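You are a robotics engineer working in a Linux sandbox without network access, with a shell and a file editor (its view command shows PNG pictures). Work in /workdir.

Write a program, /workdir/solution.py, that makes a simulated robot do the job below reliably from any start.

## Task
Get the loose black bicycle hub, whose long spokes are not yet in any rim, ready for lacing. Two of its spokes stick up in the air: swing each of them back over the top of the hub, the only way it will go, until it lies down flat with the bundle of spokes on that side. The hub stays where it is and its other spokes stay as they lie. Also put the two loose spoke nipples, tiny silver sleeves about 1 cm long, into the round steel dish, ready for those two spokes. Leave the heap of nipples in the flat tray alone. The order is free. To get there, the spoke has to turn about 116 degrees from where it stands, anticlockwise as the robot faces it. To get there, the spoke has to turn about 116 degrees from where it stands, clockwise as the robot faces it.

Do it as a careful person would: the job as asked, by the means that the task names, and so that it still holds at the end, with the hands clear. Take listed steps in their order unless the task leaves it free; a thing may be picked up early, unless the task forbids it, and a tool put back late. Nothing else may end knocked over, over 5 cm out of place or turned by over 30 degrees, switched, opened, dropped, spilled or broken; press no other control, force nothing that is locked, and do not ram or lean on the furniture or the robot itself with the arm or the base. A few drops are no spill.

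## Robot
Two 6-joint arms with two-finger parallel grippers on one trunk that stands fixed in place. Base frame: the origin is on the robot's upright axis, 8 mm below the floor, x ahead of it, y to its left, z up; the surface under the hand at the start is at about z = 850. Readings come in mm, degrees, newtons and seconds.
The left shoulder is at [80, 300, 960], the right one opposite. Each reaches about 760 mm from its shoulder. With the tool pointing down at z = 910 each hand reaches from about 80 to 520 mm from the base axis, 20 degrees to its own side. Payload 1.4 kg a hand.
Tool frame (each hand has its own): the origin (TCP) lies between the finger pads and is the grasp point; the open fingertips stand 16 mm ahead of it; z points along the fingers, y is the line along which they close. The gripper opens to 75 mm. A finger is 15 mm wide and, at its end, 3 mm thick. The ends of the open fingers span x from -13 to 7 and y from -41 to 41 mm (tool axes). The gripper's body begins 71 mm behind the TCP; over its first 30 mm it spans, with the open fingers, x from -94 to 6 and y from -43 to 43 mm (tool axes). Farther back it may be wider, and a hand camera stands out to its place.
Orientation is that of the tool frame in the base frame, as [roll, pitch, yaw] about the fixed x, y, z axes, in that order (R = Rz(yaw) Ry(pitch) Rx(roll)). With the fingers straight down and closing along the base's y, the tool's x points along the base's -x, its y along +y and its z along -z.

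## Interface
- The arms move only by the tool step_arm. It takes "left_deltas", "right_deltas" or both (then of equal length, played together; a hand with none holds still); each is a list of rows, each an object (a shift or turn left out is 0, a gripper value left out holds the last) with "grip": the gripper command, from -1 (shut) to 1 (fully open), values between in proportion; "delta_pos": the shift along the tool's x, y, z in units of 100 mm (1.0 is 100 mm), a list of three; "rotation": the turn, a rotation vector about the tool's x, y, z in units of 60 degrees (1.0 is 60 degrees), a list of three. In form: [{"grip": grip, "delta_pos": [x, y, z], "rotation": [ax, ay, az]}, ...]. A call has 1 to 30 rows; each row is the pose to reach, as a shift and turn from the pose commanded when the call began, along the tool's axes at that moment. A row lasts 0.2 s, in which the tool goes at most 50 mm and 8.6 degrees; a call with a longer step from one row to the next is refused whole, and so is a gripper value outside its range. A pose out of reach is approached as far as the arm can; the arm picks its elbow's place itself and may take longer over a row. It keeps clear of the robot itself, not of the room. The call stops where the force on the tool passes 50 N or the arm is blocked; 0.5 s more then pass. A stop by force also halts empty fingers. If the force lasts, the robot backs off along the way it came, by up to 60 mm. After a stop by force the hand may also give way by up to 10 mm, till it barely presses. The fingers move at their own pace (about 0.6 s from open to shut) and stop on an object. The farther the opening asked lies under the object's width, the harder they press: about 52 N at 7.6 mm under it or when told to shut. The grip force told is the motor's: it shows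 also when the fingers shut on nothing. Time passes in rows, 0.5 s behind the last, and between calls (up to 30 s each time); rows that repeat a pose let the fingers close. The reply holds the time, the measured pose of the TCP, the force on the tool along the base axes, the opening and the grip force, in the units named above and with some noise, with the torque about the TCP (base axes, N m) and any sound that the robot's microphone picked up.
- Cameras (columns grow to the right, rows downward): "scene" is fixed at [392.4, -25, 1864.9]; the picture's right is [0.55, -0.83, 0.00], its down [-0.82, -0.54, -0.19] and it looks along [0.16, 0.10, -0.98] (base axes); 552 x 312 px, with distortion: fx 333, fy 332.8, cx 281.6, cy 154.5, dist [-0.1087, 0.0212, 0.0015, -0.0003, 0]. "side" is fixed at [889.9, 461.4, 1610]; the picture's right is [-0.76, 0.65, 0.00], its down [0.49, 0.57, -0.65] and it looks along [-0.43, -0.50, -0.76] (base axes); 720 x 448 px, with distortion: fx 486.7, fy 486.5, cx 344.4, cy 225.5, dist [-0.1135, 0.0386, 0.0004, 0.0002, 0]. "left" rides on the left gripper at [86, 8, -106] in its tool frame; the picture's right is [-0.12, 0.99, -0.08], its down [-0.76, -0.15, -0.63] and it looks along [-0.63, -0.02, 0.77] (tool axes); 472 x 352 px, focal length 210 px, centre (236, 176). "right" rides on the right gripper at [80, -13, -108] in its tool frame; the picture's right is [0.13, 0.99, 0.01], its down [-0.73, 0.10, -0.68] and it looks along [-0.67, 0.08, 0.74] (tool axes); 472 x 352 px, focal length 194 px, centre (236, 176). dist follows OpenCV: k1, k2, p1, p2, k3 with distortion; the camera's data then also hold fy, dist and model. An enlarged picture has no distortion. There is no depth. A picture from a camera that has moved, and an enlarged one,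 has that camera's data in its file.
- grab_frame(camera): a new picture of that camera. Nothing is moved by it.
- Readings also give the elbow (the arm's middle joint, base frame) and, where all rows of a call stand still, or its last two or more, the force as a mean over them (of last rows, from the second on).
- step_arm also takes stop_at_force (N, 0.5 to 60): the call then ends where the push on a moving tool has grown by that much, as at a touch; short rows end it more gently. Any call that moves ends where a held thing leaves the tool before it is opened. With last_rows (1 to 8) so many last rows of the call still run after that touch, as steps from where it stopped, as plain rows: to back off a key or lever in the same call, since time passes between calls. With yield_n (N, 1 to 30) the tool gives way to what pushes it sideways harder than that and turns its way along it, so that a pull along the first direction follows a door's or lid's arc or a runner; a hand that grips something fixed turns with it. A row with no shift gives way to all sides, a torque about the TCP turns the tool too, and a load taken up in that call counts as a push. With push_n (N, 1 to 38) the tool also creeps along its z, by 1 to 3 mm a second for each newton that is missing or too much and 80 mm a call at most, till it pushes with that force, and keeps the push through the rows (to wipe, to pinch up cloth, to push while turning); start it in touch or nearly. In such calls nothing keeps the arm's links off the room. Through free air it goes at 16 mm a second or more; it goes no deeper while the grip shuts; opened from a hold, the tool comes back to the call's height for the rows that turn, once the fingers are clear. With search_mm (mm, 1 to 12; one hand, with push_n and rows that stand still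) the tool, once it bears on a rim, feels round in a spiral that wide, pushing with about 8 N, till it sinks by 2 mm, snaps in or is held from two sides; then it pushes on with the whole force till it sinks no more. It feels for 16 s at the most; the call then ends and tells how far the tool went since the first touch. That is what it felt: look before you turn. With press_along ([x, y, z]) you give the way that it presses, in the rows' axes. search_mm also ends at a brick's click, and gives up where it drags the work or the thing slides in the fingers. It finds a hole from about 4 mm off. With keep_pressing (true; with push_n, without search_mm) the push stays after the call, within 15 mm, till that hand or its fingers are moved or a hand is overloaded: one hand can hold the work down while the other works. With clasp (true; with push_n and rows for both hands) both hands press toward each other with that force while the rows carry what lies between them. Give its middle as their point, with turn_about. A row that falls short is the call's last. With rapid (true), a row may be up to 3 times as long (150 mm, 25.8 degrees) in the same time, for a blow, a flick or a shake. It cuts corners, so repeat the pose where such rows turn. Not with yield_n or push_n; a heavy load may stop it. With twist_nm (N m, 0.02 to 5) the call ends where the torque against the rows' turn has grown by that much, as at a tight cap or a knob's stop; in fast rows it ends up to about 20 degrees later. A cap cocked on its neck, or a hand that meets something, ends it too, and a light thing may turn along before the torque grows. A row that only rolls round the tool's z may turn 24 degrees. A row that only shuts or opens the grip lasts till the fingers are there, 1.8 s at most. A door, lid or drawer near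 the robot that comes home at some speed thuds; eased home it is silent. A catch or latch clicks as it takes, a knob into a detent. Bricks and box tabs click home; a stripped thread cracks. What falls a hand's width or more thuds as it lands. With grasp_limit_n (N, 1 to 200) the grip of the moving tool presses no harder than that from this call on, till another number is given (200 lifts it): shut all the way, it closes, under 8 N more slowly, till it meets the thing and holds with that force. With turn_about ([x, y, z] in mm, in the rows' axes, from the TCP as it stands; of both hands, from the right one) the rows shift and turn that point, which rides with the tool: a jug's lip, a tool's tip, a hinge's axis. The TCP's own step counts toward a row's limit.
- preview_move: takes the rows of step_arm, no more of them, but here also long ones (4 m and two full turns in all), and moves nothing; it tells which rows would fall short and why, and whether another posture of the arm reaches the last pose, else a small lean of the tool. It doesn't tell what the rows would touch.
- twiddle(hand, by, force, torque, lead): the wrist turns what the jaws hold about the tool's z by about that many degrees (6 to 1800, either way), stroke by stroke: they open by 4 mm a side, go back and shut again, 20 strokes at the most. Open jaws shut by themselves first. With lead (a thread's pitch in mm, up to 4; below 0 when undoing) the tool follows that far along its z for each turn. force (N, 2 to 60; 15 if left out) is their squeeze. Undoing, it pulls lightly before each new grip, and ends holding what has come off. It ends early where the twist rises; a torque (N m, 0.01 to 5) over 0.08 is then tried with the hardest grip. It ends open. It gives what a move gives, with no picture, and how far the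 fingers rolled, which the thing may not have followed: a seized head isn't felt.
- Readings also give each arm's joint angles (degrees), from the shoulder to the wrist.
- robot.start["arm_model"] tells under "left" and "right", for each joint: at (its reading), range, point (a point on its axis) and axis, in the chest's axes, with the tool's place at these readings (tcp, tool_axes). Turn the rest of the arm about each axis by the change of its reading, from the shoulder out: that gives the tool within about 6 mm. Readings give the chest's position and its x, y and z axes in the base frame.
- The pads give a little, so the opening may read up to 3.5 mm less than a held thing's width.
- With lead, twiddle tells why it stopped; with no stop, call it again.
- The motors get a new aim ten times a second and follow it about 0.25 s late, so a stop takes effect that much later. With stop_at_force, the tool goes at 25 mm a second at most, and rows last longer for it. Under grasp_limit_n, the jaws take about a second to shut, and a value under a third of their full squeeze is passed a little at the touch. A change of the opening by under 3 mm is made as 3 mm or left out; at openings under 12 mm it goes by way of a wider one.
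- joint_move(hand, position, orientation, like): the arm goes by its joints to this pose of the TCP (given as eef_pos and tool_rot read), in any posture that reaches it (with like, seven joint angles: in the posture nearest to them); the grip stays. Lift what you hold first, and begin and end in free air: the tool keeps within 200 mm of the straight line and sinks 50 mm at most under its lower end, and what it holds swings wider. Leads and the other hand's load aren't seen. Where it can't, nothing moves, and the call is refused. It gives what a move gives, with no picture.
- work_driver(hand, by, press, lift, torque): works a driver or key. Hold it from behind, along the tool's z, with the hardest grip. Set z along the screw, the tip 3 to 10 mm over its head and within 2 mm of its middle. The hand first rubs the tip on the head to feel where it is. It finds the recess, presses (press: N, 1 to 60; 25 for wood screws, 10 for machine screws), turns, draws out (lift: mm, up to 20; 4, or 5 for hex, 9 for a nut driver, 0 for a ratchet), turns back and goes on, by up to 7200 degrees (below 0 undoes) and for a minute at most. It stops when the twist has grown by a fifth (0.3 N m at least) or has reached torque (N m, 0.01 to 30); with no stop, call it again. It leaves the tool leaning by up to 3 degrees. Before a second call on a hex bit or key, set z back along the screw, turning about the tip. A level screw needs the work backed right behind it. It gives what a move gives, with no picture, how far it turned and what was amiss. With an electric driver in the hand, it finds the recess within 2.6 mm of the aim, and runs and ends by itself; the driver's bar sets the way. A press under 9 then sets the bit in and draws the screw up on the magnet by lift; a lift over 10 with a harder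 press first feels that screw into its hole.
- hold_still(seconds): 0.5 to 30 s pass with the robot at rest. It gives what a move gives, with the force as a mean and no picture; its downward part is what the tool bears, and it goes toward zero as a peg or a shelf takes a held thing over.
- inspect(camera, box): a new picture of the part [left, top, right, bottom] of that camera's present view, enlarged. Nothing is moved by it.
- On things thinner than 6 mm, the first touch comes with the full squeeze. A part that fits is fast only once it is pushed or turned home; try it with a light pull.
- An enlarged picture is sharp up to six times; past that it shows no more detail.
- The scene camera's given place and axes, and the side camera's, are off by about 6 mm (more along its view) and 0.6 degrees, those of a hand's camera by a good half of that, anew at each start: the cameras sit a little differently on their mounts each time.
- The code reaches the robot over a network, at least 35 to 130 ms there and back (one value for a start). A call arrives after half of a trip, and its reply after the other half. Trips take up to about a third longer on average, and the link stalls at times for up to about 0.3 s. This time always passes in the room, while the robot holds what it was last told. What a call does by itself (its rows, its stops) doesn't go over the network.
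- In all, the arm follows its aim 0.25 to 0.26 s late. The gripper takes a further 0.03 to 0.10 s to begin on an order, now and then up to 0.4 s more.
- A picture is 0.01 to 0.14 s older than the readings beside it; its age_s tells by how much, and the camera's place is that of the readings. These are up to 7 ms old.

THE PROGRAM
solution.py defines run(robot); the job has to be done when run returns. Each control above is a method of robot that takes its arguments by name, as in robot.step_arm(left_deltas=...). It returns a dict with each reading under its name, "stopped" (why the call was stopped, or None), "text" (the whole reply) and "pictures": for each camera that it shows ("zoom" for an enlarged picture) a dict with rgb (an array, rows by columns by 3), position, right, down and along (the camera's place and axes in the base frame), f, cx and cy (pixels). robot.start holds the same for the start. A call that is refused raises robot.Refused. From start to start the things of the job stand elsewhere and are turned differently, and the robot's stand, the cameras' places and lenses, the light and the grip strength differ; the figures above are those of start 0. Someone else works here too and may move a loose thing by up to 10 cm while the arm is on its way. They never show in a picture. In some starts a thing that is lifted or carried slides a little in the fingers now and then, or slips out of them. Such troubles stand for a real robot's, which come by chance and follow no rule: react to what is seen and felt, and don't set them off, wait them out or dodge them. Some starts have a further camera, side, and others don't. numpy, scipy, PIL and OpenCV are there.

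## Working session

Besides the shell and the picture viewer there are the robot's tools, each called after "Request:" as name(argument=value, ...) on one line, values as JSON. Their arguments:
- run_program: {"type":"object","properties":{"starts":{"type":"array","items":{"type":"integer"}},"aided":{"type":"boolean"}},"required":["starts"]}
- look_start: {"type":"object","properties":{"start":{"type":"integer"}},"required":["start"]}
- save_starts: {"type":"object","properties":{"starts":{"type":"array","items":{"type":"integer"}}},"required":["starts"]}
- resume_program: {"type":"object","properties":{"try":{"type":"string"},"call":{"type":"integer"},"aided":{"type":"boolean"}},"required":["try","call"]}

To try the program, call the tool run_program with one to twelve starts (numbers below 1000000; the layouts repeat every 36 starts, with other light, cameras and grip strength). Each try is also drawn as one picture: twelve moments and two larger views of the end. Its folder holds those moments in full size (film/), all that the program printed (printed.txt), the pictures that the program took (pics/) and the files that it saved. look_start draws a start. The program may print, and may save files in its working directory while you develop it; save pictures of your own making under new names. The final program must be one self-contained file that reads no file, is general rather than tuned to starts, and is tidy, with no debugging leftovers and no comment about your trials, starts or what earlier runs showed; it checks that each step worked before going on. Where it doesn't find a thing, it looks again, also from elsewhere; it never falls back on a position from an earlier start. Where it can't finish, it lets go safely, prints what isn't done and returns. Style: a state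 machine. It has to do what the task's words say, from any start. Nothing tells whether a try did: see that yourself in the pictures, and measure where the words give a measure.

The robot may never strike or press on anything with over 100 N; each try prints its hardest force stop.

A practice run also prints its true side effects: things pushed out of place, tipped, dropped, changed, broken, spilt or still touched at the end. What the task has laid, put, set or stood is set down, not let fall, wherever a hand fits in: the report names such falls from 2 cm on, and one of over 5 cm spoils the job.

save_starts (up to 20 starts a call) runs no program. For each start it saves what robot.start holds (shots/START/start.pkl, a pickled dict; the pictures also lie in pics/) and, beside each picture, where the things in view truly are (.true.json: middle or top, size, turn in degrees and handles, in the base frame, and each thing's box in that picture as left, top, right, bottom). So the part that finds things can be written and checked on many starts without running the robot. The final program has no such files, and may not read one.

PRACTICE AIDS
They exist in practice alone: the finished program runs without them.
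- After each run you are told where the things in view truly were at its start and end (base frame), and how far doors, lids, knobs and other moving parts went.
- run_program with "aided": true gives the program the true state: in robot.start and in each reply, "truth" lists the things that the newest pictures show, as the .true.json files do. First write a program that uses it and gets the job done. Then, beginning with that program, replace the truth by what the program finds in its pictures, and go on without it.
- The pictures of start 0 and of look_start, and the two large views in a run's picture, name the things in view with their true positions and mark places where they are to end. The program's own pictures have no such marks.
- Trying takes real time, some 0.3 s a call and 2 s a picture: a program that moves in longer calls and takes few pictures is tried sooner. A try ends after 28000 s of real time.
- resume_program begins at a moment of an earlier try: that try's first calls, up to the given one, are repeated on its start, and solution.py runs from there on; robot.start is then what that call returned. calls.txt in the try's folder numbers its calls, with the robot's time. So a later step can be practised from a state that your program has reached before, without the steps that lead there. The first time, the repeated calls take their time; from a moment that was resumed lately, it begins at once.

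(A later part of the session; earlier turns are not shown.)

Request:
run_program(starts=[137,89,13,15,16,18], aided=true)

```text
start 137: the program ran to its end; ended at 336 s after 275 calls; force stops 0; side effects: none; picture: runs/016_start137/film.png
truly, at the start (base frame, mm): spoke middle [614.0, -99.0, 992.0], turned to -131.8 degrees (shut -132.0, open 132.0); spoke middle [571.0, -14.0, 985.0], turned to 131.8 degrees (shut -132.0, open 132.0); spoke nipple middle [391.0, -160.0, 836.0], turned -95.0 degrees; steel parts dish middle [320.0, 107.0, 855.0], turned 177.0 degrees; spoke nipple middle [422.0, 94.0, 836.0], turned -95.0 degrees; spoke middle [507.0, -212.0, 860.0], turned to -60.9 degrees (shut -132.0, open 132.0); spoke middle [517.0, -225.0, 853.0], turned to -17.8 degrees (shut -132.0, open 132.0); spoke middle [497.0, -192.0, 863.0], turned to -102.4 degrees (shut -132.0, open 132.0); spoke middle [528.0, -226.0, 847.0], turned to 26.2 degrees (shut -132.0, open 132.0); spoke middle [542.0, -215.0, 842.0], turned to 68.6 degrees (shut -132.0, open 132.0); spoke middle [551.0, -223.0, 844.0], turned to 47.8 degrees (shut -132.0, open 132.0); spoke middle [558.0, -227.0, 859.0], turned to -38.4 degrees (shut -132.0, open 132.0); spoke middle [563.0, -214.0, 865.0], turned to -80.5 degrees (shut -132.0, open 132.0); spoke middle [599.0, -228.0, 861.0], turned to -49.1 degrees (shut -132.0, open 132.0); spoke middle [601.0, -235.0, 853.0], turned to -5.9 degrees (shut -132.0, open 132.0); spoke middle [597.0, -213.0, 865.0], turned to -90.7 degrees (shut -132.0, open 132.0)
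truly, at the end (base frame, mm): spoke middle [633.0, 95.0, 850.0], turned to -15.8 degrees (shut -132.0, open 132.0); spoke middle [549.0, -231.0, 852.0], turned to 4.8 degrees (shut -132.0, open 132.0); spoke nipple middle [327.0, 85.0, 850.0], turned -91.0 degrees; steel parts dish middle [320.0, 107.0, 855.0], turned 177.0 degrees; spoke nipple middle [343.0, 122.0, 850.0], turned -104.0 degrees; spoke middle [507.0, -212.0, 861.0], turned to -61.0 degrees (shut -132.0, open 132.0); spoke middle [498.0, -192.0, 864.0], turned to -102.5 degrees (shut -132.0, open 132.0); spoke middle [517.0, -225.0, 854.0], turned to -17.9 degrees (shut -132.0, open 132.0); spoke middle [528.0, -226.0, 847.0], turned to 26.1 degrees (shut -132.0, open 132.0); reflector bag middle [542.0, -589.0, 867.0], turned -95.0 degrees; spoke middle [558.0, -227.0, 860.0], turned to -38.4 degrees (shut -132.0, open 132.0); spoke middle [542.0, -215.0, 842.0], turned to 68.6 degrees (shut -132.0, open 132.0); spoke middle [551.0, -223.0, 845.0], turned to 47.7 degrees (shut -132.0, open 132.0); spoke middle [563.0, -214.0, 865.0], turned to -80.6 degrees (shut -132.0, open 132.0); spoke middle [599.0, -228.0, 861.0], turned to -49.1 degrees (shut -132.0, open 132.0); spoke middle [597.0, -213.0, 866.0], turned to -90.8 degrees (shut -132.0, open 132.0)
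truly, parts that move: spoke turns from -132 (shut) to 132 (open) degrees: -131.8 at the start, -131.8 to -131.8 on the way, -131.8 at the end; spoke turns from -132 (shut) to 132 (open) degrees: 131.8 at the start, 4.8 to 131.8 on the way, 4.8 at the end; spoke turns from -132 (shut) to 132 (open) degrees: -60.9 at the start, -60.9 to -60.9 on the way, -60.9 at the end; spoke turns from -132 (shut) to 132 (open) degrees: -17.8 at the start, -17.8 to -17.8 on the way, -17.8 at the end; spoke turns from -132 (shut) to 132 (open) degrees: -102.4 at the start, -102.4 to -102.4 on the way, -102.4 at the end; spoke turns from -132 (shut) to 132 (open) degrees: 26.2 at the start, 26.1 to 26.2 on the way, 26.1 at the end; spoke turns from -132 (shut) to 132 (open) degrees: 68.6 at the start, 68.6 to 68.6 on the way, 68.6 at the end; spoke turns from -132 (shut) to 132 (open) degrees: 47.8 at the start, 47.8 to 47.8 on the way, 47.8 at the end
Both spokes lie flat and both nipples are in the dish.

start 89: the program ran to its end; ended at 238 s after 165 calls; force stops 0; side effects: none; picture: runs/016_start89/film.png
truly, at the start (base frame, mm): spoke middle [460.0, 383.0, 891.0], turned to -131.8 degrees (shut -132.0, open 132.0); spoke middle [377.0, 409.0, 884.0], turned to 131.8 degrees (shut -132.0, open 132.0); steel parts dish middle [230.0, 229.0, 768.0], turned -120.0 degrees; spoke middle [275.0, 445.0, 765.0], turned to 17.8 degrees (shut -132.0, open 132.0); spoke middle [274.0, 424.0, 772.0], turned to 61.5 degrees (shut -132.0, open 132.0); spoke middle [314.0, 486.0, 771.0], turned to 38.1 degrees (shut -132.0, open 132.0); spoke middle [288.0, 461.0, 758.0], turned to -25.8 degrees (shut -132.0, open 132.0); spoke middle [324.0, 478.0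, 775.0], turned to 80.3 degrees (shut -132.0, open 132.0); spoke middle [310.0, 487.0, 763.0], turned to -5.2 degrees (shut -132.0, open 132.0); spoke middle [312.0, 480.0, 757.0], turned to -48.0 degrees (shut -132.0, open 132.0); spoke middle [344.0, 501.0, 775.0], turned to 69.9 degrees (shut -132.0, open 132.0); spoke middle [340.0, 511.0, 769.0], turned to 27.3 degrees (shut -132.0, open 132.0); spoke middle [307.0, 467.0, 755.0], turned to -68.9 degrees (shut -132.0, open 132.0); spoke middle [320.0, 468.0, 755.0], turned to -89.2 degrees (shut -132.0, open 132.0); spoke middle [350.0, 510.0, 756.0], turned to -58.5 degrees (shut -132.0, open 132.0); spoke middle [366.0, 529.0, 758.0], turned to -37.4 degrees (shut -132.0, open 132.0)
truly, at the end (base frame, mm): spoke middle [352.0, 523.0, 762.0], turned to -15.8 degrees (shut -132.0, open 132.0); spoke middle [512.0, 266.0, 764.0], turned to 4.9 degrees (shut -132.0, open 132.0); spoke nipple middle [242.0, 231.0, 764.0], turned -38.0 degrees; steel parts dish middle [230.0, 229.0, 768.0], turned -120.0 degrees; spoke nipple middle [221.0, 254.0, 764.0], turned -68.0 degrees; spoke middle [274.0, 424.0, 772.0], turned to 61.7 degrees (shut -132.0, open 132.0); spoke middle [275.0, 445.0, 766.0], turned to 18.0 degrees (shut -132.0, open 132.0); spoke middle [324.0, 478.0, 776.0], turned to 80.5 degrees (shut -132.0, open 132.0); spoke middle [314.0, 486.0, 771.0], turned to 38.3 degrees (shut -132.0, open 132.0); spoke middle [288.0, 461.0, 758.0], turned to -25.6 degrees (shut -132.0, open 132.0); spoke middle [344.0, 501.0, 775.0], turned to 70.2 degrees (shut -132.0, open 132.0); spoke middle [310.0, 487.0, 764.0], turned to -4.9 degrees (shut -132.0, open 132.0); spoke middle [307.0, 467.0, 756.0], turned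 to -68.7 degrees (shut -132.0, open 132.0); spoked rear hub middle [425.0, 389.0, 779.0], turned -48.0 degrees; spoke middle [312.0, 480.0, 757.0], turned to -47.8 degrees (shut -132.0, open 132.0); spoke middle [320.0, 468.0, 755.0], turned to -88.9 degrees (shut -132.0, open 132.0)
truly, parts that move: spoke turns from -132 (shut) to 132 (open) degrees: -131.8 at the start, -131.8 to -131.8 on the way, -131.8 at the end; spoke turns from -132 (shut) to 132 (open) degrees: 131.8 at the start, 4.8 to 131.8 on the way, 4.9 at the end; spoke turns from -132 (shut) to 132 (open) degrees: 17.8 at the start, 17.8 to 17.8 on the way, 17.8 at the end; spoke turns from -132 (shut) to 132 (open) degrees: 61.5 at the start, 61.5 to 61.5 on the way, 61.5 at the end; spoke turns from -132 (shut) to 132 (open) degrees: 38.1 at the start, 38.1 to 38.1 on the way, 38.1 at the end; spoke turns from -132 (shut) to 132 (open) degrees: -25.8 at the start, -25.8 to -25.8 on the way, -25.8 at the end; spoke turns from -132 (shut) to 132 (open) degrees: 80.3 at the start, 80.3 to 80.5 on the way, 80.5 at the end; spoke turns from -132 (shut) to 132 (open) degrees: -5.2 at the start, -5.2 to -5.2 on the way, -5.2 at the end
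Both spokes lie flat and both nipples are in the dish.

start 13: the program ran to its end; ended at 282 s after 176 calls; force stops 0; side effects: none; picture: runs/016_start13/film.png
truly, at the start (base frame, mm): spoke middle [655.0, 55.0, 887.0], turned to -131.8 degrees (shut -132.0, open 132.0); spoke middle [610.0, 127.0, 881.0], turned to 131.8 degrees (shut -132.0, open 132.0); steel parts dish middle [389.0, 83.0, 768.0], turned -75.0 degrees; spoke nipple middle [473.0, 189.0, 749.0], turned -89.0 degrees; spoke middle [544.0, 206.0, 770.0], turned to 61.5 degrees (shut -132.0, open 132.0); spoke middle [559.0, 221.0, 764.0], turned to 17.8 degrees (shut -132.0, open 132.0); spoke middle [578.0, 224.0, 757.0], turned to -25.9 degrees (shut -132.0, open 132.0); spoke middle [559.0, -36.0, 773.0], turned to -102.4 degrees (shut -132.0, open 132.0); spoke middle [596.0, 215.0, 754.0], turned to -68.9 degrees (shut -132.0, open 132.0); spoke middle [616.0, 213.0, 774.0], turned to 80.3 degrees (shut -132.0, open 132.0); spoke middle [614.0, 225.0, 769.0], turned to 38.1 degrees (shut -132.0, open 132.0); spoke middle [570.0, -53.0, 770.0], turned to -60.9 degrees (shut -132.0, open 132.0); spoke middle [611.0, 229.0, 762.0], turned to -5.2 degrees (shut -132.0, open 132.0); spoke middle [609.0, 222.0, 756.0], turned to -48.1 degrees (shut -132.0, open 132.0); spoke middle [606.0, 208.0, 754.0], turned to -89.2 degrees (shut -132.0, open 132.0); spoke middle [579.0, -64.0, 764.0], turned to -17.7 degrees (shut -132.0, open 132.0)
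truly, at the end (base frame, mm): spoke middle [655.0, 228.0, 761.0], turned to -15.8 degrees (shut -132.0, open 132.0); spoke middle [613.0, -66.0, 763.0], turned to 4.9 degrees (shut -132.0, open 132.0); spoke nipple middle [400.0, 70.0, 763.0], turned -92.0 degrees; steel parts dish middle [389.0, 83.0, 768.0], turned -75.0 degrees; spoke nipple middle [395.0, 111.0, 763.0], turned -115.0 degrees; rear axle nut middle [383.0, -529.0, 751.0], turned -53.0 degrees; front axle nut middle [455.0, -603.0, 751.0], turned -70.0 degrees
truly, parts that move: spoke turns from -132 (shut) to 132 (open) degrees: -131.8 at the start, -131.8 to -15.8 on the way, -15.8 at the end; spoke turns from -132 (shut) to 132 (open) degrees: 131.8 at the start, 131.8 to 131.8 on the way, 131.8 at the end; spoke turns from -132 (shut) to 132 (open) degrees: 61.5 at the start, 61.5 to 61.5 on the way, 61.5 at the end; spoke turns from -132 (shut) to 132 (open) degrees: 17.8 at the start, 17.8 to 18.1 on the way, 18.1 at the end; spoke turns from -132 (shut) to 132 (open) degrees: -25.9 at the start, -25.9 to -25.9 on the way, -25.9 at the end; spoke turns from -132 (shut) to 132 (open) degrees: -102.4 at the start, -102.4 to -102.4 on the way, -102.4 at the end; spoke turns from -132 (shut) to 132 (open) degrees: -68.9 at the start, -68.9 to -68.9 on the way, -68.9 at the end; spoke turns from -132 (shut) to 132 (open) degrees: 80.3 at the start, 80.3 to 80.3 on the way, 80.3 at the end
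Both spokes lie flat and both nipples are in the dish.

start 15: the program ran to its end; ended at 300 s after 173 calls; force stops 0; side effects: none; picture: runs/016_start15/film.png
truly, at the start (base frame, mm): spoke middle [688.0, -72.0, 1010.0], turned to -131.8 degrees (shut -132.0, open 132.0); spoke middle [645.0, 15.0, 1003.0], turned to 131.8 degrees (shut -132.0, open 132.0); spoke nipple middle [464.0, -135.0, 853.0], turned -94.0 degrees; steel parts dish middle [474.0, -22.0, 872.0], turned 96.0 degrees; spoke nipple middle [494.0, 123.0, 853.0], turned -94.0 degrees; spoke middle [582.0, -186.0, 877.0], turned to -60.9 degrees (shut -132.0, open 132.0); spoke middle [592.0, -199.0, 870.0], turned to -17.8 degrees (shut -132.0, open 132.0); spoke middle [572.0, -166.0, 880.0], turned to -102.5 degrees (shut -132.0, open 132.0); spoke middle [603.0, -200.0, 863.0], turned to 26.1 degrees (shut -132.0, open 132.0); spoke middle [617.0, -189.0, 859.0], turned to 68.6 degrees (shut -132.0, open 132.0); spoke middle [626.0, -197.0, 861.0], turned to 47.8 degrees (shut -132.0, open 132.0); spoke middle [633.0, -202.0, 876.0], turned to -38.4 degrees (shut -132.0, open 132.0); spoke middle [578.0, 110.0, 877.0], turned to 61.4 degrees (shut -132.0, open 132.0); spoke middle [638.0, -188.0, 881.0], turned to -80.6 degrees (shut -132.0, open 132.0); spoke middle [595.0, 125.0, 870.0], turned to 17.7 degrees (shut -132.0, open 132.0); spoke middle [618.0, 127.0, 862.0], turned to -25.9 degrees (shut -132.0, open 132.0)
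truly, at the end (base frame, mm): spoke middle [716.0, 124.0, 866.0], turned to -15.8 degrees (shut -132.0, open 132.0); spoke middle [626.0, -205.0, 868.0], turned to 4.8 degrees (shut -132.0, open 132.0); spoke nipple middle [472.0, -41.0, 867.0], turned -75.0 degrees; steel parts dish middle [474.0, -22.0, 872.0], turned 96.0 degrees; spoke nipple middle [470.0, 7.0, 867.0], turned -102.0 degrees; rear axle nut middle [347.0, -746.0, 855.0], turned -51.0 degrees; spoke middle [582.0, -186.0, 877.0], turned to -61.0 degrees (shut -132.0, open 132.0); reflector bag middle [620.0, -568.0, 883.0], turned -94.0 degrees; spoke middle [572.0, -166.0, 880.0], turned to -102.6 degrees (shut -132.0, open 132.0); spoke middle [592.0, -199.0, 870.0], turned to -17.9 degrees (shut -132.0, open 132.0); spoke middle [603.0, -200.0, 863.0], turned to 26.0 degrees (shut -132.0, open 132.0)
truly, parts that move: spoke turns from -132 (shut) to 132 (open) degrees: -131.8 at the start, -131.8 to -131.8 on the way, -131.8 at the end; spoke turns from -132 (shut) to 132 (open) degrees: 131.8 at the start, 131.8 to 131.8 on the way, 131.8 at the end; spoke turns from -132 (shut) to 132 (open) degrees: -60.9 at the start, -60.9 to -60.9 on the way, -60.9 at the end; spoke turns from -132 (shut) to 132 (open) degrees: -17.8 at the start, -17.9 to -17.8 on the way, -17.9 at the end; spoke turns from -132 (shut) to 132 (open) degrees: -102.5 at the start, -102.6 to -102.5 on the way, -102.6 at the end; spoke turns from -132 (shut) to 132 (open) degrees: 26.1 at the start, 26.1 to 26.1 on the way, 26.1 at the end; spoke turns from -132 (shut) to 132 (open) degrees: 68.6 at the start, 68.5 to 68.6 on the way, 68.5 at the end; spoke turns from -132 (shut) to 132 (open) degrees: 47.8 at the start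, 47.8 to 47.8 on the way, 47.8 at the end
Both spokes lie flat and both nipples are in the dish.

start 16: the program ran to its end; ended at 229 s after 162 calls; force stops 0; side effects: none; picture: runs/016_start16/film.png
truly, at the start (base frame, mm): spoke middle [613.0, 64.0, 966.0], turned to -131.8 degrees (shut -132.0, open 132.0); spoke middle [564.0, 142.0, 959.0], turned to 131.8 degrees (shut -132.0, open 132.0); spoke nipple middle [404.0, -17.0, 815.0], turned -88.0 degrees; steel parts dish middle [317.0, 125.0, 834.0], turned 173.0 degrees; spoke nipple middle [407.0, 231.0, 815.0], turned -88.0 degrees; spoke middle [490.0, 226.0, 838.0], turned to 61.4 degrees (shut -132.0, open 132.0); spoke middle [505.0, 243.0, 832.0], turned to 17.8 degrees (shut -132.0, open 132.0); spoke middle [526.0, 247.0, 824.0], turned to -25.9 degrees (shut -132.0, open 132.0); spoke middle [546.0, 238.0, 821.0], turned to -68.9 degrees (shut -132.0, open 132.0); spoke middle [562.0, 253.0, 830.0], turned to -5.2 degrees (shut -132.0, open 132.0); spoke middle [565.0, 249.0, 837.0], turned to 38.1 degrees (shut -132.0, open 132.0); spoke middle [560.0, 245.0, 823.0], turned to -48.1 degrees (shut -132.0, open 132.0); spoke middle [557.0, 230.0, 820.0], turned to -89.2 degrees (shut -132.0, open 132.0); spoke middle [568.0, 236.0, 842.0], turned to 80.3 degrees (shut -132.0, open 132.0); spoke middle [601.0, 241.0, 842.0], turned to 69.9 degrees (shut -132.0, open 132.0); spoke middle [604.0, 252.0, 836.0], turned to 27.3 degrees (shut -132.0, open 132.0)
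truly, at the end (base frame, mm): spoke middle [614.0, 253.0, 828.0], turned to -15.8 degrees (shut -132.0, open 132.0); spoke middle [570.0, -69.0, 830.0], turned to 4.9 degrees (shut -132.0, open 132.0); spoke nipple middle [327.0, 105.0, 830.0], turned -86.0 degrees; steel parts dish middle [317.0, 125.0, 834.0], turned 173.0 degrees; spoke nipple middle [331.0, 145.0, 830.0], turned -89.0 degrees; rear axle nut middle [386.0, -566.0, 817.0], turned -118.0 degrees; spoke middle [490.0, 226.0, 839.0], turned to 61.7 degrees (shut -132.0, open 132.0); spoke middle [505.0, 243.0, 832.0], turned to 18.0 degrees (shut -132.0, open 132.0); spoke middle [526.0, 247.0, 824.0], turned to -25.6 degrees (shut -132.0, open 132.0); front axle nut middle [367.0, -638.0, 817.0], turned -71.0 degrees; spoke middle [565.0, 249.0, 838.0], turned to 38.3 degrees (shut -132.0, open 132.0); spoke middle [562.0, 253.0, 830.0], turned to -5.0 degrees (shut -132.0, open 132.0); spoke middle [546.0, 238.0, 821.0], turned to -68.7 degrees (shut -132.0, open 132.0); spoke middle [568.0, 236.0, 843.0], turned to 80.5 degrees (shut -132.0, open 132.0); spoke middle [560.0, 245.0, 823.0], turned to -47.8 degrees (shut -132.0, open 132.0); spoke middle [557.0, 230.0, 820.0], turned to -89.0 degrees (shut -132.0, open 132.0)
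truly, parts that move: spoke turns from -132 (shut) to 132 (open) degrees: -131.8 at the start, -131.8 to -131.8 on the way, -131.8 at the end; spoke turns from -132 (shut) to 132 (open) degrees: 131.8 at the start, 4.8 to 131.8 on the way, 4.9 at the end; spoke turns from -132 (shut) to 132 (open) degrees: 61.4 at the start, 61.4 to 61.4 on the way, 61.4 at the end; spoke turns from -132 (shut) to 132 (open) degrees: 17.8 at the start, 17.8 to 17.8 on the way, 17.8 at the end; spoke turns from -132 (shut) to 132 (open) degrees: -25.9 at the start, -25.9 to -25.9 on the way, -25.9 at the end; spoke turns from -132 (shut) to 132 (open) degrees: -68.9 at the start, -68.9 to -68.7 on the way, -68.7 at the end; spoke turns from -132 (shut) to 132 (open) degrees: -5.2 at the start, -5.2 to -5.2 on the way, -5.2 at the end; spoke turns from -132 (shut) to 132 (open) degrees: 38.1 at the start, 38.1 to 38.1 on the way, 38.1 at the end
Both spokes lie flat and both nipples are in the dish.

start 18: the program ran to its end; ended at 303 s after 172 calls; force stops 0; side effects: none; picture: runs/016_start18/film.png
truly, at the start (base frame, mm): spoke middle [643.0, 69.0, 869.0], turned to -131.8 degrees (shut -132.0, open 132.0); spoke middle [598.0, 139.0, 863.0], turned to 131.8 degrees (shut -132.0, open 132.0); steel parts dish middle [433.0, 86.0, 751.0], turned -164.0 degrees; spoke middle [532.0, 216.0, 754.0], turned to 61.5 degrees (shut -132.0, open 132.0); spoke middle [546.0, 230.0, 748.0], turned to 17.8 degrees (shut -132.0, open 132.0); spoke middle [550.0, -22.0, 756.0], turned to -102.4 degrees (shut -132.0, open 132.0); spoke middle [565.0, 234.0, 741.0], turned to -25.8 degrees (shut -132.0, open 132.0); spoke middle [561.0, -39.0, 754.0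], turned to -60.9 degrees (shut -132.0, open 132.0); spoke middle [570.0, -49.0, 748.0], turned to -17.7 degrees (shut -132.0, open 132.0); spoke middle [583.0, 226.0, 738.0], turned to -68.9 degrees (shut -132.0, open 132.0); spoke middle [603.0, 224.0, 758.0], turned to 80.3 degrees (shut -132.0, open 132.0); spoke middle [600.0, 236.0, 753.0], turned to 38.1 degrees (shut -132.0, open 132.0); spoke middle [593.0, 219.0, 737.0], turned to -89.2 degrees (shut -132.0, open 132.0); spoke middle [598.0, 239.0, 746.0], turned to -5.2 degrees (shut -132.0, open 132.0); spoke middle [595.0, 232.0, 740.0], turned to -48.0 degrees (shut -132.0, open 132.0); spoke middle [580.0, -49.0, 741.0], turned to 25.8 degrees (shut -132.0, open 132.0)
truly, at the end (base frame, mm): spoke middle [645.0, 240.0, 745.0], turned to -15.8 degrees (shut -132.0, open 132.0); spoke middle [602.0, -51.0, 746.0], turned to 4.9 degrees (shut -132.0, open 132.0); spoke nipple middle [440.0, 74.0, 747.0], turned -97.0 degrees; steel parts dish middle [433.0, 86.0, 751.0], turned -164.0 degrees; spoke nipple middle [437.0, 105.0, 747.0], turned -90.0 degrees; rear axle nut middle [369.0, -567.0, 735.0], turned -98.0 degrees; front axle nut middle [358.0, -617.0, 735.0], turned -134.0 degrees
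truly, parts that move: spoke turns from -132 (shut) to 132 (open) degrees: -131.8 at the start, -131.8 to -131.8 on the way, -131.8 at the end; spoke turns from -132 (shut) to 132 (open) degrees: 131.8 at the start, 131.8 to 131.8 on the way, 131.8 at the end; spoke turns from -132 (shut) to 132 (open) degrees: 61.5 at the start, 61.5 to 61.5 on the way, 61.5 at the end; spoke turns from -132 (shut) to 132 (open) degrees: 17.8 at the start, 17.8 to 17.8 on the way, 17.8 at the end; spoke turns from -132 (shut) to 132 (open) degrees: -102.4 at the start, -102.4 to -102.4 on the way, -102.4 at the end; spoke turns from -132 (shut) to 132 (open) degrees: -25.8 at the start, -25.8 to -25.8 on the way, -25.8 at the end; spoke turns from -132 (shut) to 132 (open) degrees: -60.9 at the start, -61 to -60.9 on the way, -61 at the end; spoke turns from -132 (shut) to 132 (open) degrees: -17.7 at the start, -17.7 to -17.7 on the way, -17.7 at the end
Both spokes lie flat and both nipples are in the dish.
```

```bash
cd /workdir && cat src/10_base.py src/20_hub.py
```

```text
"""Lay the two standing spokes of a loose hub flat and put two loose nipples into the steel dish.

Lengths are in mm and angles in degrees. Poses are 4 x 4 matrices.
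"""
import itertools
from collections import Counter, namedtuple
from contextlib import contextmanager, suppress

import cv2
import numpy as np
from scipy.ndimage import find_objects, maximum_filter
from scipy.optimize import least_squares
from scipy.spatial.transform import Rotation


# ---------------------------------------------------------------- geometry

UP = np.array([0.0, 0.0, 1.0])


def unit(v):
    v = np.asarray(v, float)
    return v / np.linalg.norm(v, axis=-1, keepdims=True)


def dot(a, b):
    return (a * b).sum(-1)


def sin(angle):
    return np.sin(np.radians(angle))


def cos(angle):
    return np.cos(np.radians(angle))


def atan2(y, x):
    return np.degrees(np.arctan2(y, x))


def wrap(angle):
    return (angle + 180.0) % 360.0 - 180.0


def ramp(value, start, end):
    return np.clip((value - start) / (end - start), 0, 1)


def heading_of(vector):
    return atan2(vector[1], vector[0])


def level(heading):
    """The level unit vector with this heading."""
    return np.stack([cos(heading), sin(heading), np.zeros_like(heading, float)], -1)


def turn(rotvec):
    return Rotation.from_rotvec(rotvec, degrees=True).as_matrix()


def rotvec(rotation):
    return Rotation.from_matrix(rotation).as_rotvec(degrees=True)


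def pose_of(rotation, position):
    rotation, position = np.asarray(rotation), np.asarray(position)
    pose = np.zeros(np.broadcast_shapes(rotation.shape[:-2], position.shape[:-1]) + (4, 4))
    pose[..., :3, :3], pose[..., :3, 3], pose[..., 3, 3] = rotation, position, 1.0
    return pose


def inverse(pose):
    return np.linalg.inv(pose)


def apply(pose, points):
    """Points carried by one pose, or by each of many."""
    points = np.asarray(points, float)
    shift = pose[:3, 3] if pose.ndim == 2 else pose[:, None, :3, 3]
    return points @ np.swapaxes(pose[..., :3, :3], -1, -2) + shift


def shifted(pose, shift):
    return pose_of(pose[..., :3, :3], pose[..., :3, 3] + shift)


def nudged(pose, step):
    """The pose turned about its own origin by step[:3] and shifted by step[3:]."""
    step = np.asarray(step, float)
    return pose_of(turn(step[..., :3]) @ pose[..., :3, :3], pose[..., :3, 3] + step[..., 3:])


def step_between(start, end):
    """The step that nudges one pose into another."""
    return np.r_[rotvec(end[:3, :3] @ start[:3, :3].T), end[:3, 3] - start[:3, 3]]


def box_corners(xs, ys, zs):
    return np.array(list(itertools.product(xs, ys, zs)), float)


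def circle(centre, radius, count=24):
    return centre + radius * level(np.arange(count) * 360.0 / count)


def grid_round(centre, radius, spacing):
    """The points of a level grid within a circle, the nearest to its centre first."""
    steps = spacing * np.arange(-(radius // spacing), radius // spacing + 1)
    offsets = box_corners(steps, steps, (0,))
    distances = np.linalg.norm(offsets, axis=1)
    return centre + offsets[np.argsort(distances)[:np.sum(distances <= radius)]]


# ---------------------------------------------------------------- pictures

TIP = 16.0  # how far the fingertips stand ahead of the TCP
FINGER_SECTIONS = (  # z, least x, greatest x and thickness of a finger, in the tool frame
    (16, -5, 5, 3.3), (0, -17, 5, 6.3), (-10, -24, 5, 8.5), (-20, -31, 5, 12.6), (-40, -60, 6, 23),
    (-52, -94, 7, 32), (-66, -94, 7, 32))


def gripper_parts(gap):
    """The gripper as convex pieces, each given by its corners in the tool frame."""
    parts = [box_corners((-94, 7), (-44, 44), (-68, -85)), box_corners((-94, -12), (-32, 32), (-85, -150))]
    for side in (-1, 1):
        rings = [box_corners((x0, x1), (side * gap / 2, side * (gap / 2 + thick)), (z,))
                 for z, x0, x1, thick in FINGER_SECTIONS]
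        parts += [np.vstack(pair) for pair in zip(rings, rings[1:])]
    return parts


def blur(image, sigma):
    return cv2.GaussianBlur(image, (0, 0), sigma)


def disc(diameter):
    size = max(3, int(diameter) | 1)
    return cv2.getStructuringElement(cv2.MORPH_ELLIPSE, (size, size))


def sample(image, pixels):
    """The image's values at an array of pixels; zero outside it."""
    flat = np.clip(pixels, -9, 9999).astype(np.float32).reshape(-1, 2)
    grid = np.resize(flat, (len(flat) // 1024 + 1, 1024, 2))
    values = cv2.remap(image, grid, None, cv2.INTER_LINEAR).reshape((-1,) + image.shape[2:])
    return values[:len(flat)].reshape(pixels.shape[:-1] + image.shape[2:])


def grain_of(image, faint):
    """The way that edges run at each pixel, as a vector of twice the angle; short where they are faint."""
    dx, dy = (cv2.Sobel(image, -1, *order) / 8 for order in ((1, 0), (0, 1)))
    return np.dstack([dy * dy - dx * dx, -2 * dx * dy]) / (dx * dx + dy * dy + np.float32(faint) ** 2)[..., None]


def agreement(grain, pixels, runs):
    """How well the grain at these pixels goes along these directions, from -1 to 1."""
    x, y = np.moveaxis(unit(runs + 1e-6), -1, 0)
    return dot(sample(grain, pixels), np.stack([x * x - y * y, 2 * x * y], -1))


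def peaks(image, spacing, count):
    """The pixels of the highest local maxima."""
    rows, cols = np.nonzero((image == maximum_filter(image, int(spacing) | 1)) & (image > 0))
    order = np.argsort(-image[rows, cols])[:count]
    return np.stack([cols[order], rows[order]], -1).astype(float)


class View:
    """A picture with its camera; `free` marks the pixels that the robot does not hide."""

    def __init__(self, camera, picture):
        self.camera = camera
        self.rgb = np.asarray(picture["rgb"], np.float32)
        self.size = np.array(self.rgb.shape[1::-1])
        axes = np.array([picture["right"], picture["down"], picture["along"]], float).T
        self.pose = pose_of(Rotation.from_matrix(axes).as_matrix(), picture["position"])
        self.f = float(picture["f"])
        self.centre = np.array([picture["cx"], picture["cy"]], float) - 0.5
        self.radial = picture["dist"][:2] if picture.get("dist") is not None else None
        self.free = np.ones(self.rgb.shape[:2], np.uint8)

    @property
    def origin(self):
        return self.pose[:3, 3]

    def _bulge(self, plane):
        if self.radial is None:
            return 1.0
        r2 = np.minimum((plane ** 2).sum(-1, keepdims=True), 1.5)
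        return 1.0 + r2 * (self.radial[0] + r2 * self.radial[1])

    def pixels(self, points):
        """Where points given in the camera's own frame show."""
        plane = points[..., :2] / np.maximum(points[..., 2:], 1.0)
        return self.centre + self.f * plane * self._bulge(plane)

    def project(self, points):
        return self.pixels(apply(inverse(self.pose), points))

    def rays(self, pixels):
        plane = seen = (np.asarray(pixels, float) - self.centre) / self.f
        for _ in range(4):
            plane = seen / self._bulge(plane)
        return unit(np.concatenate([plane, np.ones_like(plane[..., :1])], -1)) @ self.pose[:3, :3].T

    def on_level(self, pixels, height):
        """Where these pixels lie on the level plane at this height."""
        rays = self.rays(pixels)
        return self.origin + rays * (height - self.origin[2]) / np.minimum(rays[..., 2:], -1e-3)

    def px_per_mm(self, point):
        return self.f / max((point - self.origin) @ self.pose[:3, 2], 1.0)

    def sees(self, points):
        ahead = (np.asarray(points) - self.origin) @ self.pose[:3, 2] > 20
        return ahead & (sample(self.free.astype(np.float32), self.project(points)) > 0.99)

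    def hide(self, corners):
        """Mark what lies behind a convex body with these corners as hidden."""
        own = apply(inverse(self.pose), corners)
        ahead, behind = own[own[:, 2] > 10], own[own[:, 2] <= 10]
        if len(ahead):
            spans = behind[:, None] - ahead
            pixels = self.pixels(np.vstack([ahead, *(ahead + spans * (10 - ahead[:, 2:]) / spans[..., 2:])]))
            cv2.fillConvexPoly(self.free, cv2.convexHull(np.int32(pixels.round())), 0)

    def from_above(self, points, mm):
        """The picture as this camera would show it facing straight down, `mm` to a pixel at the points' level."""
        low, high = points.min(0) - self.origin, points.max(0) - self.origin
        width, height = ((high - low)[:2] / mm).astype(int)
        top = View(self.camera, dict(rgb=np.zeros((height, width, 3)), position=self.origin, right=[1, 0, 0],
                                     down=[0, -1, 0], along=-UP, f=-low[2] / mm, cx=-low[0] / mm, cy=high[1] / mm))
        places = top.on_level(np.dstack(np.meshgrid(range(width), range(height))), points[:, 2].min())
        top.rgb = sample(blur(self.rgb, max(0.3, 0.35 * mm * self.px_per_mm(points.mean(0)))), self.project(places))
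        top.free = np.uint8(self.sees(places))
        return top

# ---------------------------------------------------------------- finding the hub
# Hub frame: the origin is the middle of the axle, x runs along the axle and z points up.
# The hub's sizes are nominal; its true scale is measured.

SPOKE_LENGTH = 280.0
SPOKE_THICKNESS = 2.0
HOLE_RADIUS = 23.6
FLANGE_RADIUS = 29.0
AXLE_HEIGHT = 33.2  # above the bench; the hub rests on a cloth
CLOTH_EDGE, BENCH_EDGE = -60.0, -355.0
HOLE_ROWS = (  # x of the spoke heads, angle of the first hole, and how far each lying spoke splays along x
    (-33.8, 10, (-19.1, -26.2, -20.2, -15.4, -11.0, -6.7, -1.1, -1.8, -10.0)),
    (-28.8, 230, (0.3, 0.6, 1.6, 2.8, 4.0, 5.2, 5.1, 3.5)),
    (28.8, 20, (-3.5, -5.0, -5.1, -4.0, -2.8, -1.7, -0.5, -0.4)),
    (33.8, 0, (15.1, 19.4, 27.3, 19.7, 13.5, 7.2, 0.5, 2.2, 8.5)))
FLAT_ANGLE = 94.5  # from upright, when a spoke's tip is on the cloth
GOOD_MATCH, GOOD_STANCE = 0.55, 0.4
WORKSPACE = np.array([[200.0, -650.0, 620.0], [900.0, 650.0, 1000.0]])


def hole(x, angle):
    return np.array([x, HOLE_RADIUS * cos(angle), HOLE_RADIUS * sin(angle)])


def lying_spokes():
    """Head and tip of each spoke of the two bundles."""
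    for x, first, splays in HOLE_ROWS:
        for i, splay in enumerate(splays):
            head = hole(x, first + 40 * i)
            along = SPOKE_LENGTH * sin(splay)
            drop = (1.0 - FLANGE_RADIUS if x + along > CLOTH_EDGE else 1.0 - AXLE_HEIGHT) - head[2]
            out = np.sqrt(SPOKE_LENGTH ** 2 - along ** 2 - drop ** 2)
            yield head, head + [along, out if head[1] > 1 else -out, drop]


class Spoke:
    """A spoke to be laid. Its angle counts from upright toward the side it is to lie on, its splay toward x."""

    def __init__(self, name, x, hole_angle, stop):
        self.name, self.head = name, hole(x, hole_angle)
        self.side = np.sign(self.head[1])
        self.stop = stop  # the angle at which it leans on the flange
        self.splay = -2.0 * np.sign(x)

    def direction(self, angle, splay):
        return np.stack(np.broadcast_arrays(sin(splay), cos(splay) * sin(angle) * self.side,
                                            cos(splay) * cos(angle)), -1)

    def point(self, angle, splay, reach=SPOKE_LENGTH):
        return self.head + np.asarray(reach, float)[..., None] * self.direction(angle, splay)


BUNDLES = np.array(list(lying_spokes()))
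SPOKES = (Spoke("near", -28.8, 190, -31.9), Spoke("far", 28.8, 340, -21.7))
HUB_BODY = np.array([[x, r * cos(a), r * sin(a)] for x, r in ((-70, 11), (-34, 30), (34, 30), (70, 11))
                     for a in range(0, 360, 30)])


def along_lines(lines, shares):
    return (lines[:, :1] + (lines[:, 1:] - lines[:, :1]) * np.asarray(shares)[:, None]).reshape(-1, 3)


def darkness(view, width):
    """By what share each pixel is darker than its surroundings, in stripes up to this wide."""
    grey = blur(view.rgb[..., :2].mean(-1), 0.5) + 12.0
    dark = 1.0 - grey / cv2.morphologyEx(grey, cv2.MORPH_CLOSE, disc(width))
    return dark * cv2.erode(view.free, disc(5))


class HubMatcher:
    """Fits the hub's outline of thin dark spokes to one picture.

    A placing is the hub's pose in the camera's frame, at the hub's nominal size.
    """

    def __init__(self, view, distance, lines):
        self.view, self.lines = view, lines
        self.zoom = view.f / distance
        self.thin = darkness(view, max(5, 9 * self.zoom))
        self.thick = blur(darkness(view, min(75 * self.zoom, 61)), max(1.0, 6 * self.zoom))
        self.grain = grain_of(blur(self.thin, max(0.5, 0.6 * self.zoom)), 0.03 / max(1.0, self.zoom))

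    def guesses_anywhere(self):
        """Placings of a level hub on each dark spot that has thin lines round it."""
        view = self.view
        spots = peaks(self.thick * blur(np.linalg.norm(self.grain, axis=-1), 60 * self.zoom), 25 * self.zoom, 40)
        offsets = (view.rays(spots)[:, None] * np.geomspace(200, 2000, 32)[:, None]).reshape(-1, 3)
        fits = np.zeros(len(offsets), bool)
        for scale in (0.85, 1.0, 1.15):
            places = view.origin + scale * offsets
            fits |= ((places > WORKSPACE[0]) & (places < WORKSPACE[1])).all(-1)
        poses = pose_of(turn(np.arange(-90, 90, 6)[:, None] * UP)[:, None], view.origin + offsets[fits])
        return inverse(view.pose) @ poses.reshape(-1, 4, 4)

    def _rough_scores(self, placings, grain):
        """How well the picture's grain runs along the spokes, with a dark body between them."""
        view, lines = self.view, self.lines
        pixels = view.pixels(apply(placings, along_lines(lines, (0.25, 0.5, 0.72, 0.92, 1.2))))
        pixels = pixels.reshape(len(placings), len(lines), -1, 2)
        fits = agreement(grain, pixels, pixels[:, :, 2:3] - pixels[:, :, 1:2]).mean(1)
        body = sample(self.thick, view.pixels(apply(placings, [[-30, 0, 0], [0, 0, 0], [30, 0, 0]]))).mean(-1)
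        return fits @ [0.25, 0.25, 0.25, 0.25, -0.3] + 0.25 * body

    def _shortlist(self, placings, count):
        """The best few placings that differ from each other, improved by random search."""
        rng = np.random.default_rng(0)
        grain = blur(self.grain, max(1.0, 7 * self.zoom))
        scores = np.concatenate([self._rough_scores(placings[i:i + 2000], grain)
                                 for i in range(0, len(placings), 2000)])
        marks = self.view.pixels(apply(placings, [[0, -280, 0], [0, 280, 0], [0, 0, 0]]))
        for _ in range(count):
            index = scores.argmax()
            best = placings[index]
            scores[np.linalg.norm(marks - marks[index], axis=-1).max(-1) < 30 * self.zoom] = -9
            for spread in (1.0, 0.7, 0.4):
                steps = rng.normal(size=(200, 6)) * spread * [2.5, 2.5, 2.5, 8, 8, 0]
                steps[:, 3:] += rng.normal(size=(200, 1)) * spread * 0.04 * best[:3, 3]
                elite = np.argsort(-self._rough_scores(nudged(best, steps), grain))[:10]
                best = nudged(best, steps[elite].mean(0))
            yield best

    def _refine(self, placing, coarseness, rounds):
        """Gauss-Newton steps that make a drawing of the spokes agree with the picture."""
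        view = self.view
        spacing = max(1.0, coarseness * self.zoom)
        points = along_lines(self.lines, np.linspace(0.1, 1.0, int(np.clip(400 * self.zoom / spacing, 40, 300))))
        pixels = view.pixels(apply(placing, points))
        low, high = np.maximum(pixels.min(0) - 8 * spacing, 0), np.minimum(pixels.max(0) + 8 * spacing, view.size - 1)
        width, height = ((high - low) / spacing).astype(int)
        if min(width, height) < 12:
            return placing, 0.0
        grid = low + spacing * np.dstack(np.meshgrid(np.arange(width), np.arange(height)))

        def cover(pose):
            own = apply(pose, points).reshape(len(self.lines), -1, 3)
            at = (view.pixels(own) - low) / spacing
            ink = np.linalg.norm(np.gradient(at, axis=1), axis=-1) * SPOKE_THICKNESS * view.f / spacing
            inside = (own[..., 2] > 30) & ((at >= 0) & (at < [width - 1, height - 1])).all(-1)
            at, ink = at[inside], ink[inside] / own[..., 2][inside]
            cell = at.astype(int)
            (a, b), index = (at - cell).T, cell @ [1, width]
            shares = np.r_[ink * (1 - a) * (1 - b), ink * a * (1 - b), ink * (1 - a) * b, ink * a * b]
            sums = np.bincount(np.r_[index, index + 1, index + width, index + width + 1], shares, width * height)
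            return 1 - np.exp(-blur(sums.reshape(height, width).astype(np.float32), 0.7))

        def band(image):
            return blur(image, 0.8) - blur(image, 3.0)

        region = cv2.dilate(np.uint8(cover(placing) > 0.02), disc(7))
        cv2.fillConvexPoly(region, cv2.convexHull(np.int32((view.pixels(apply(placing, HUB_BODY)) - low) / spacing)), 0)
        region = region * cv2.erode(sample(view.free, grid), disc(5)) > 0
        if region.sum() < 100:
            return placing, 0.0
        seen = unit(band(sample(blur(self.thin, 0.5 * spacing), grid))[region] + 1e-9)

        def drawn(pose):
            return unit(band(cover(pose))[region] + 1e-9)

        mm = 0.3 * spacing / self.zoom
        probes = np.diag([0.4 * mm] * 3 + [mm] * 3)
        probes[5, 3:] = placing[:3, 3] * mm / 150
        now = drawn(placing)
        for _ in range(rounds):
            slopes = np.array([drawn(nudged(placing, probe)) - now for probe in probes])
            normal = slopes @ slopes.T
            step = np.linalg.solve(normal + (0.002 * np.trace(normal) + 1e-12) * np.eye(6),
                                   slopes @ (seen - now * (now @ seen))) @ probes
            trials = [(drawn(pose), pose) for pose in (nudged(placing, gain * step) for gain in (1, 2.5, 6))]
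            then, pose = max(trials, key=lambda trial: trial[0] @ seen)
            if (then - now) @ seen < 2e-4:
                break
            now, placing = then, pose
        return placing, float(now @ seen)

    def best(self, guesses, *favourites):
        """The placing that fits best, starting from these guesses, and its correlation with the picture."""
        found = (np.eye(4), 0.0)
        for placing in itertools.chain(favourites, self._shortlist(guesses, 5) if len(guesses) else ()):
            for coarseness in (6.0, 3.0, 1.5, 1.0):
                placing, score = self._refine(placing, coarseness, 12)
            if score > found[1]:
                found = (placing, score)
            if score > 0.75:
                break
        return found


def spoke_evidence(view, placing, spoke, angles, splays):
    """For each stance of a spoke, along how many pixels a thin dark line shows there, and along how many it could."""
    telling = cv2.erode(view.free, disc(9))
    lying = np.array([*BUNDLES, *([other.head, other.point(FLAT_ANGLE, other.splay)] for other in SPOKES)])
    width = 3 + 4 * view.f / np.linalg.norm(placing[:3, 3])
    cv2.polylines(telling, np.int32(view.pixels(apply(placing, lying)).round()), False, 0, int(width))
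    own = apply(placing, spoke.point(angles[..., None], splays[..., None], np.linspace(50, 272, 60)))
    pixels = view.pixels(own)
    run = np.gradient(pixels, axis=-2) + 1e-6
    aside = unit(run)[..., ::-1] * [-1, 1] * (2.0 + 0.7 * SPOKE_THICKNESS * view.f / np.maximum(own[..., 2:], 30))
    light = blur(np.log(view.rgb[..., :2].mean(-1) + 12.0), 0.7)
    middle, sides = sample(light, pixels), np.minimum(sample(light, pixels + aside), sample(light, pixels - aside))
    lengths = np.minimum(np.linalg.norm(run, axis=-1), 3) * sample(telling, pixels)
    lengths *= (own[..., 2] > 30) & (sides > np.median(light) - 0.45)
    return dot(lengths, ramp(sides - middle, 0.02, 0.07)), lengths.sum(-1)


def raised_stance(sights, spoke):
    """The angle and splay at which a spoke stands in these (view, placing) pairs, or None if it is down.

    Unheld, it can only lean on its stop or balance upright.
    """
    splays = spoke.splay + np.arange(-36, 36.1, 0.3)
    best, stance = GOOD_STANCE, None
    for low, high in ((spoke.stop, spoke.stop), (-6, 6)):
        angles = np.arange(low - 0.9, high + 1, 0.3)
        shown, possible = np.stack([spoke_evidence(*sight, spoke, *np.meshgrid(angles, splays)) for sight in sights], 1)
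        scores = (maximum_filter(shown, (1, 7, 7)).sum(0) / (maximum_filter(possible, (1, 7, 7)).sum(0) + 60))[:, 3:-3]
        row, column = np.unravel_index(scores.argmax(), scores.shape)
        P('spoke', spoke.name, '%.2f %.1f %.1f' % (scores.max(), angles[3 + column], splays[row]))  # DEV
        if scores.max() > best:
            best, stance = scores.max(), (angles[3 + column], splays[row])
    return stance
```

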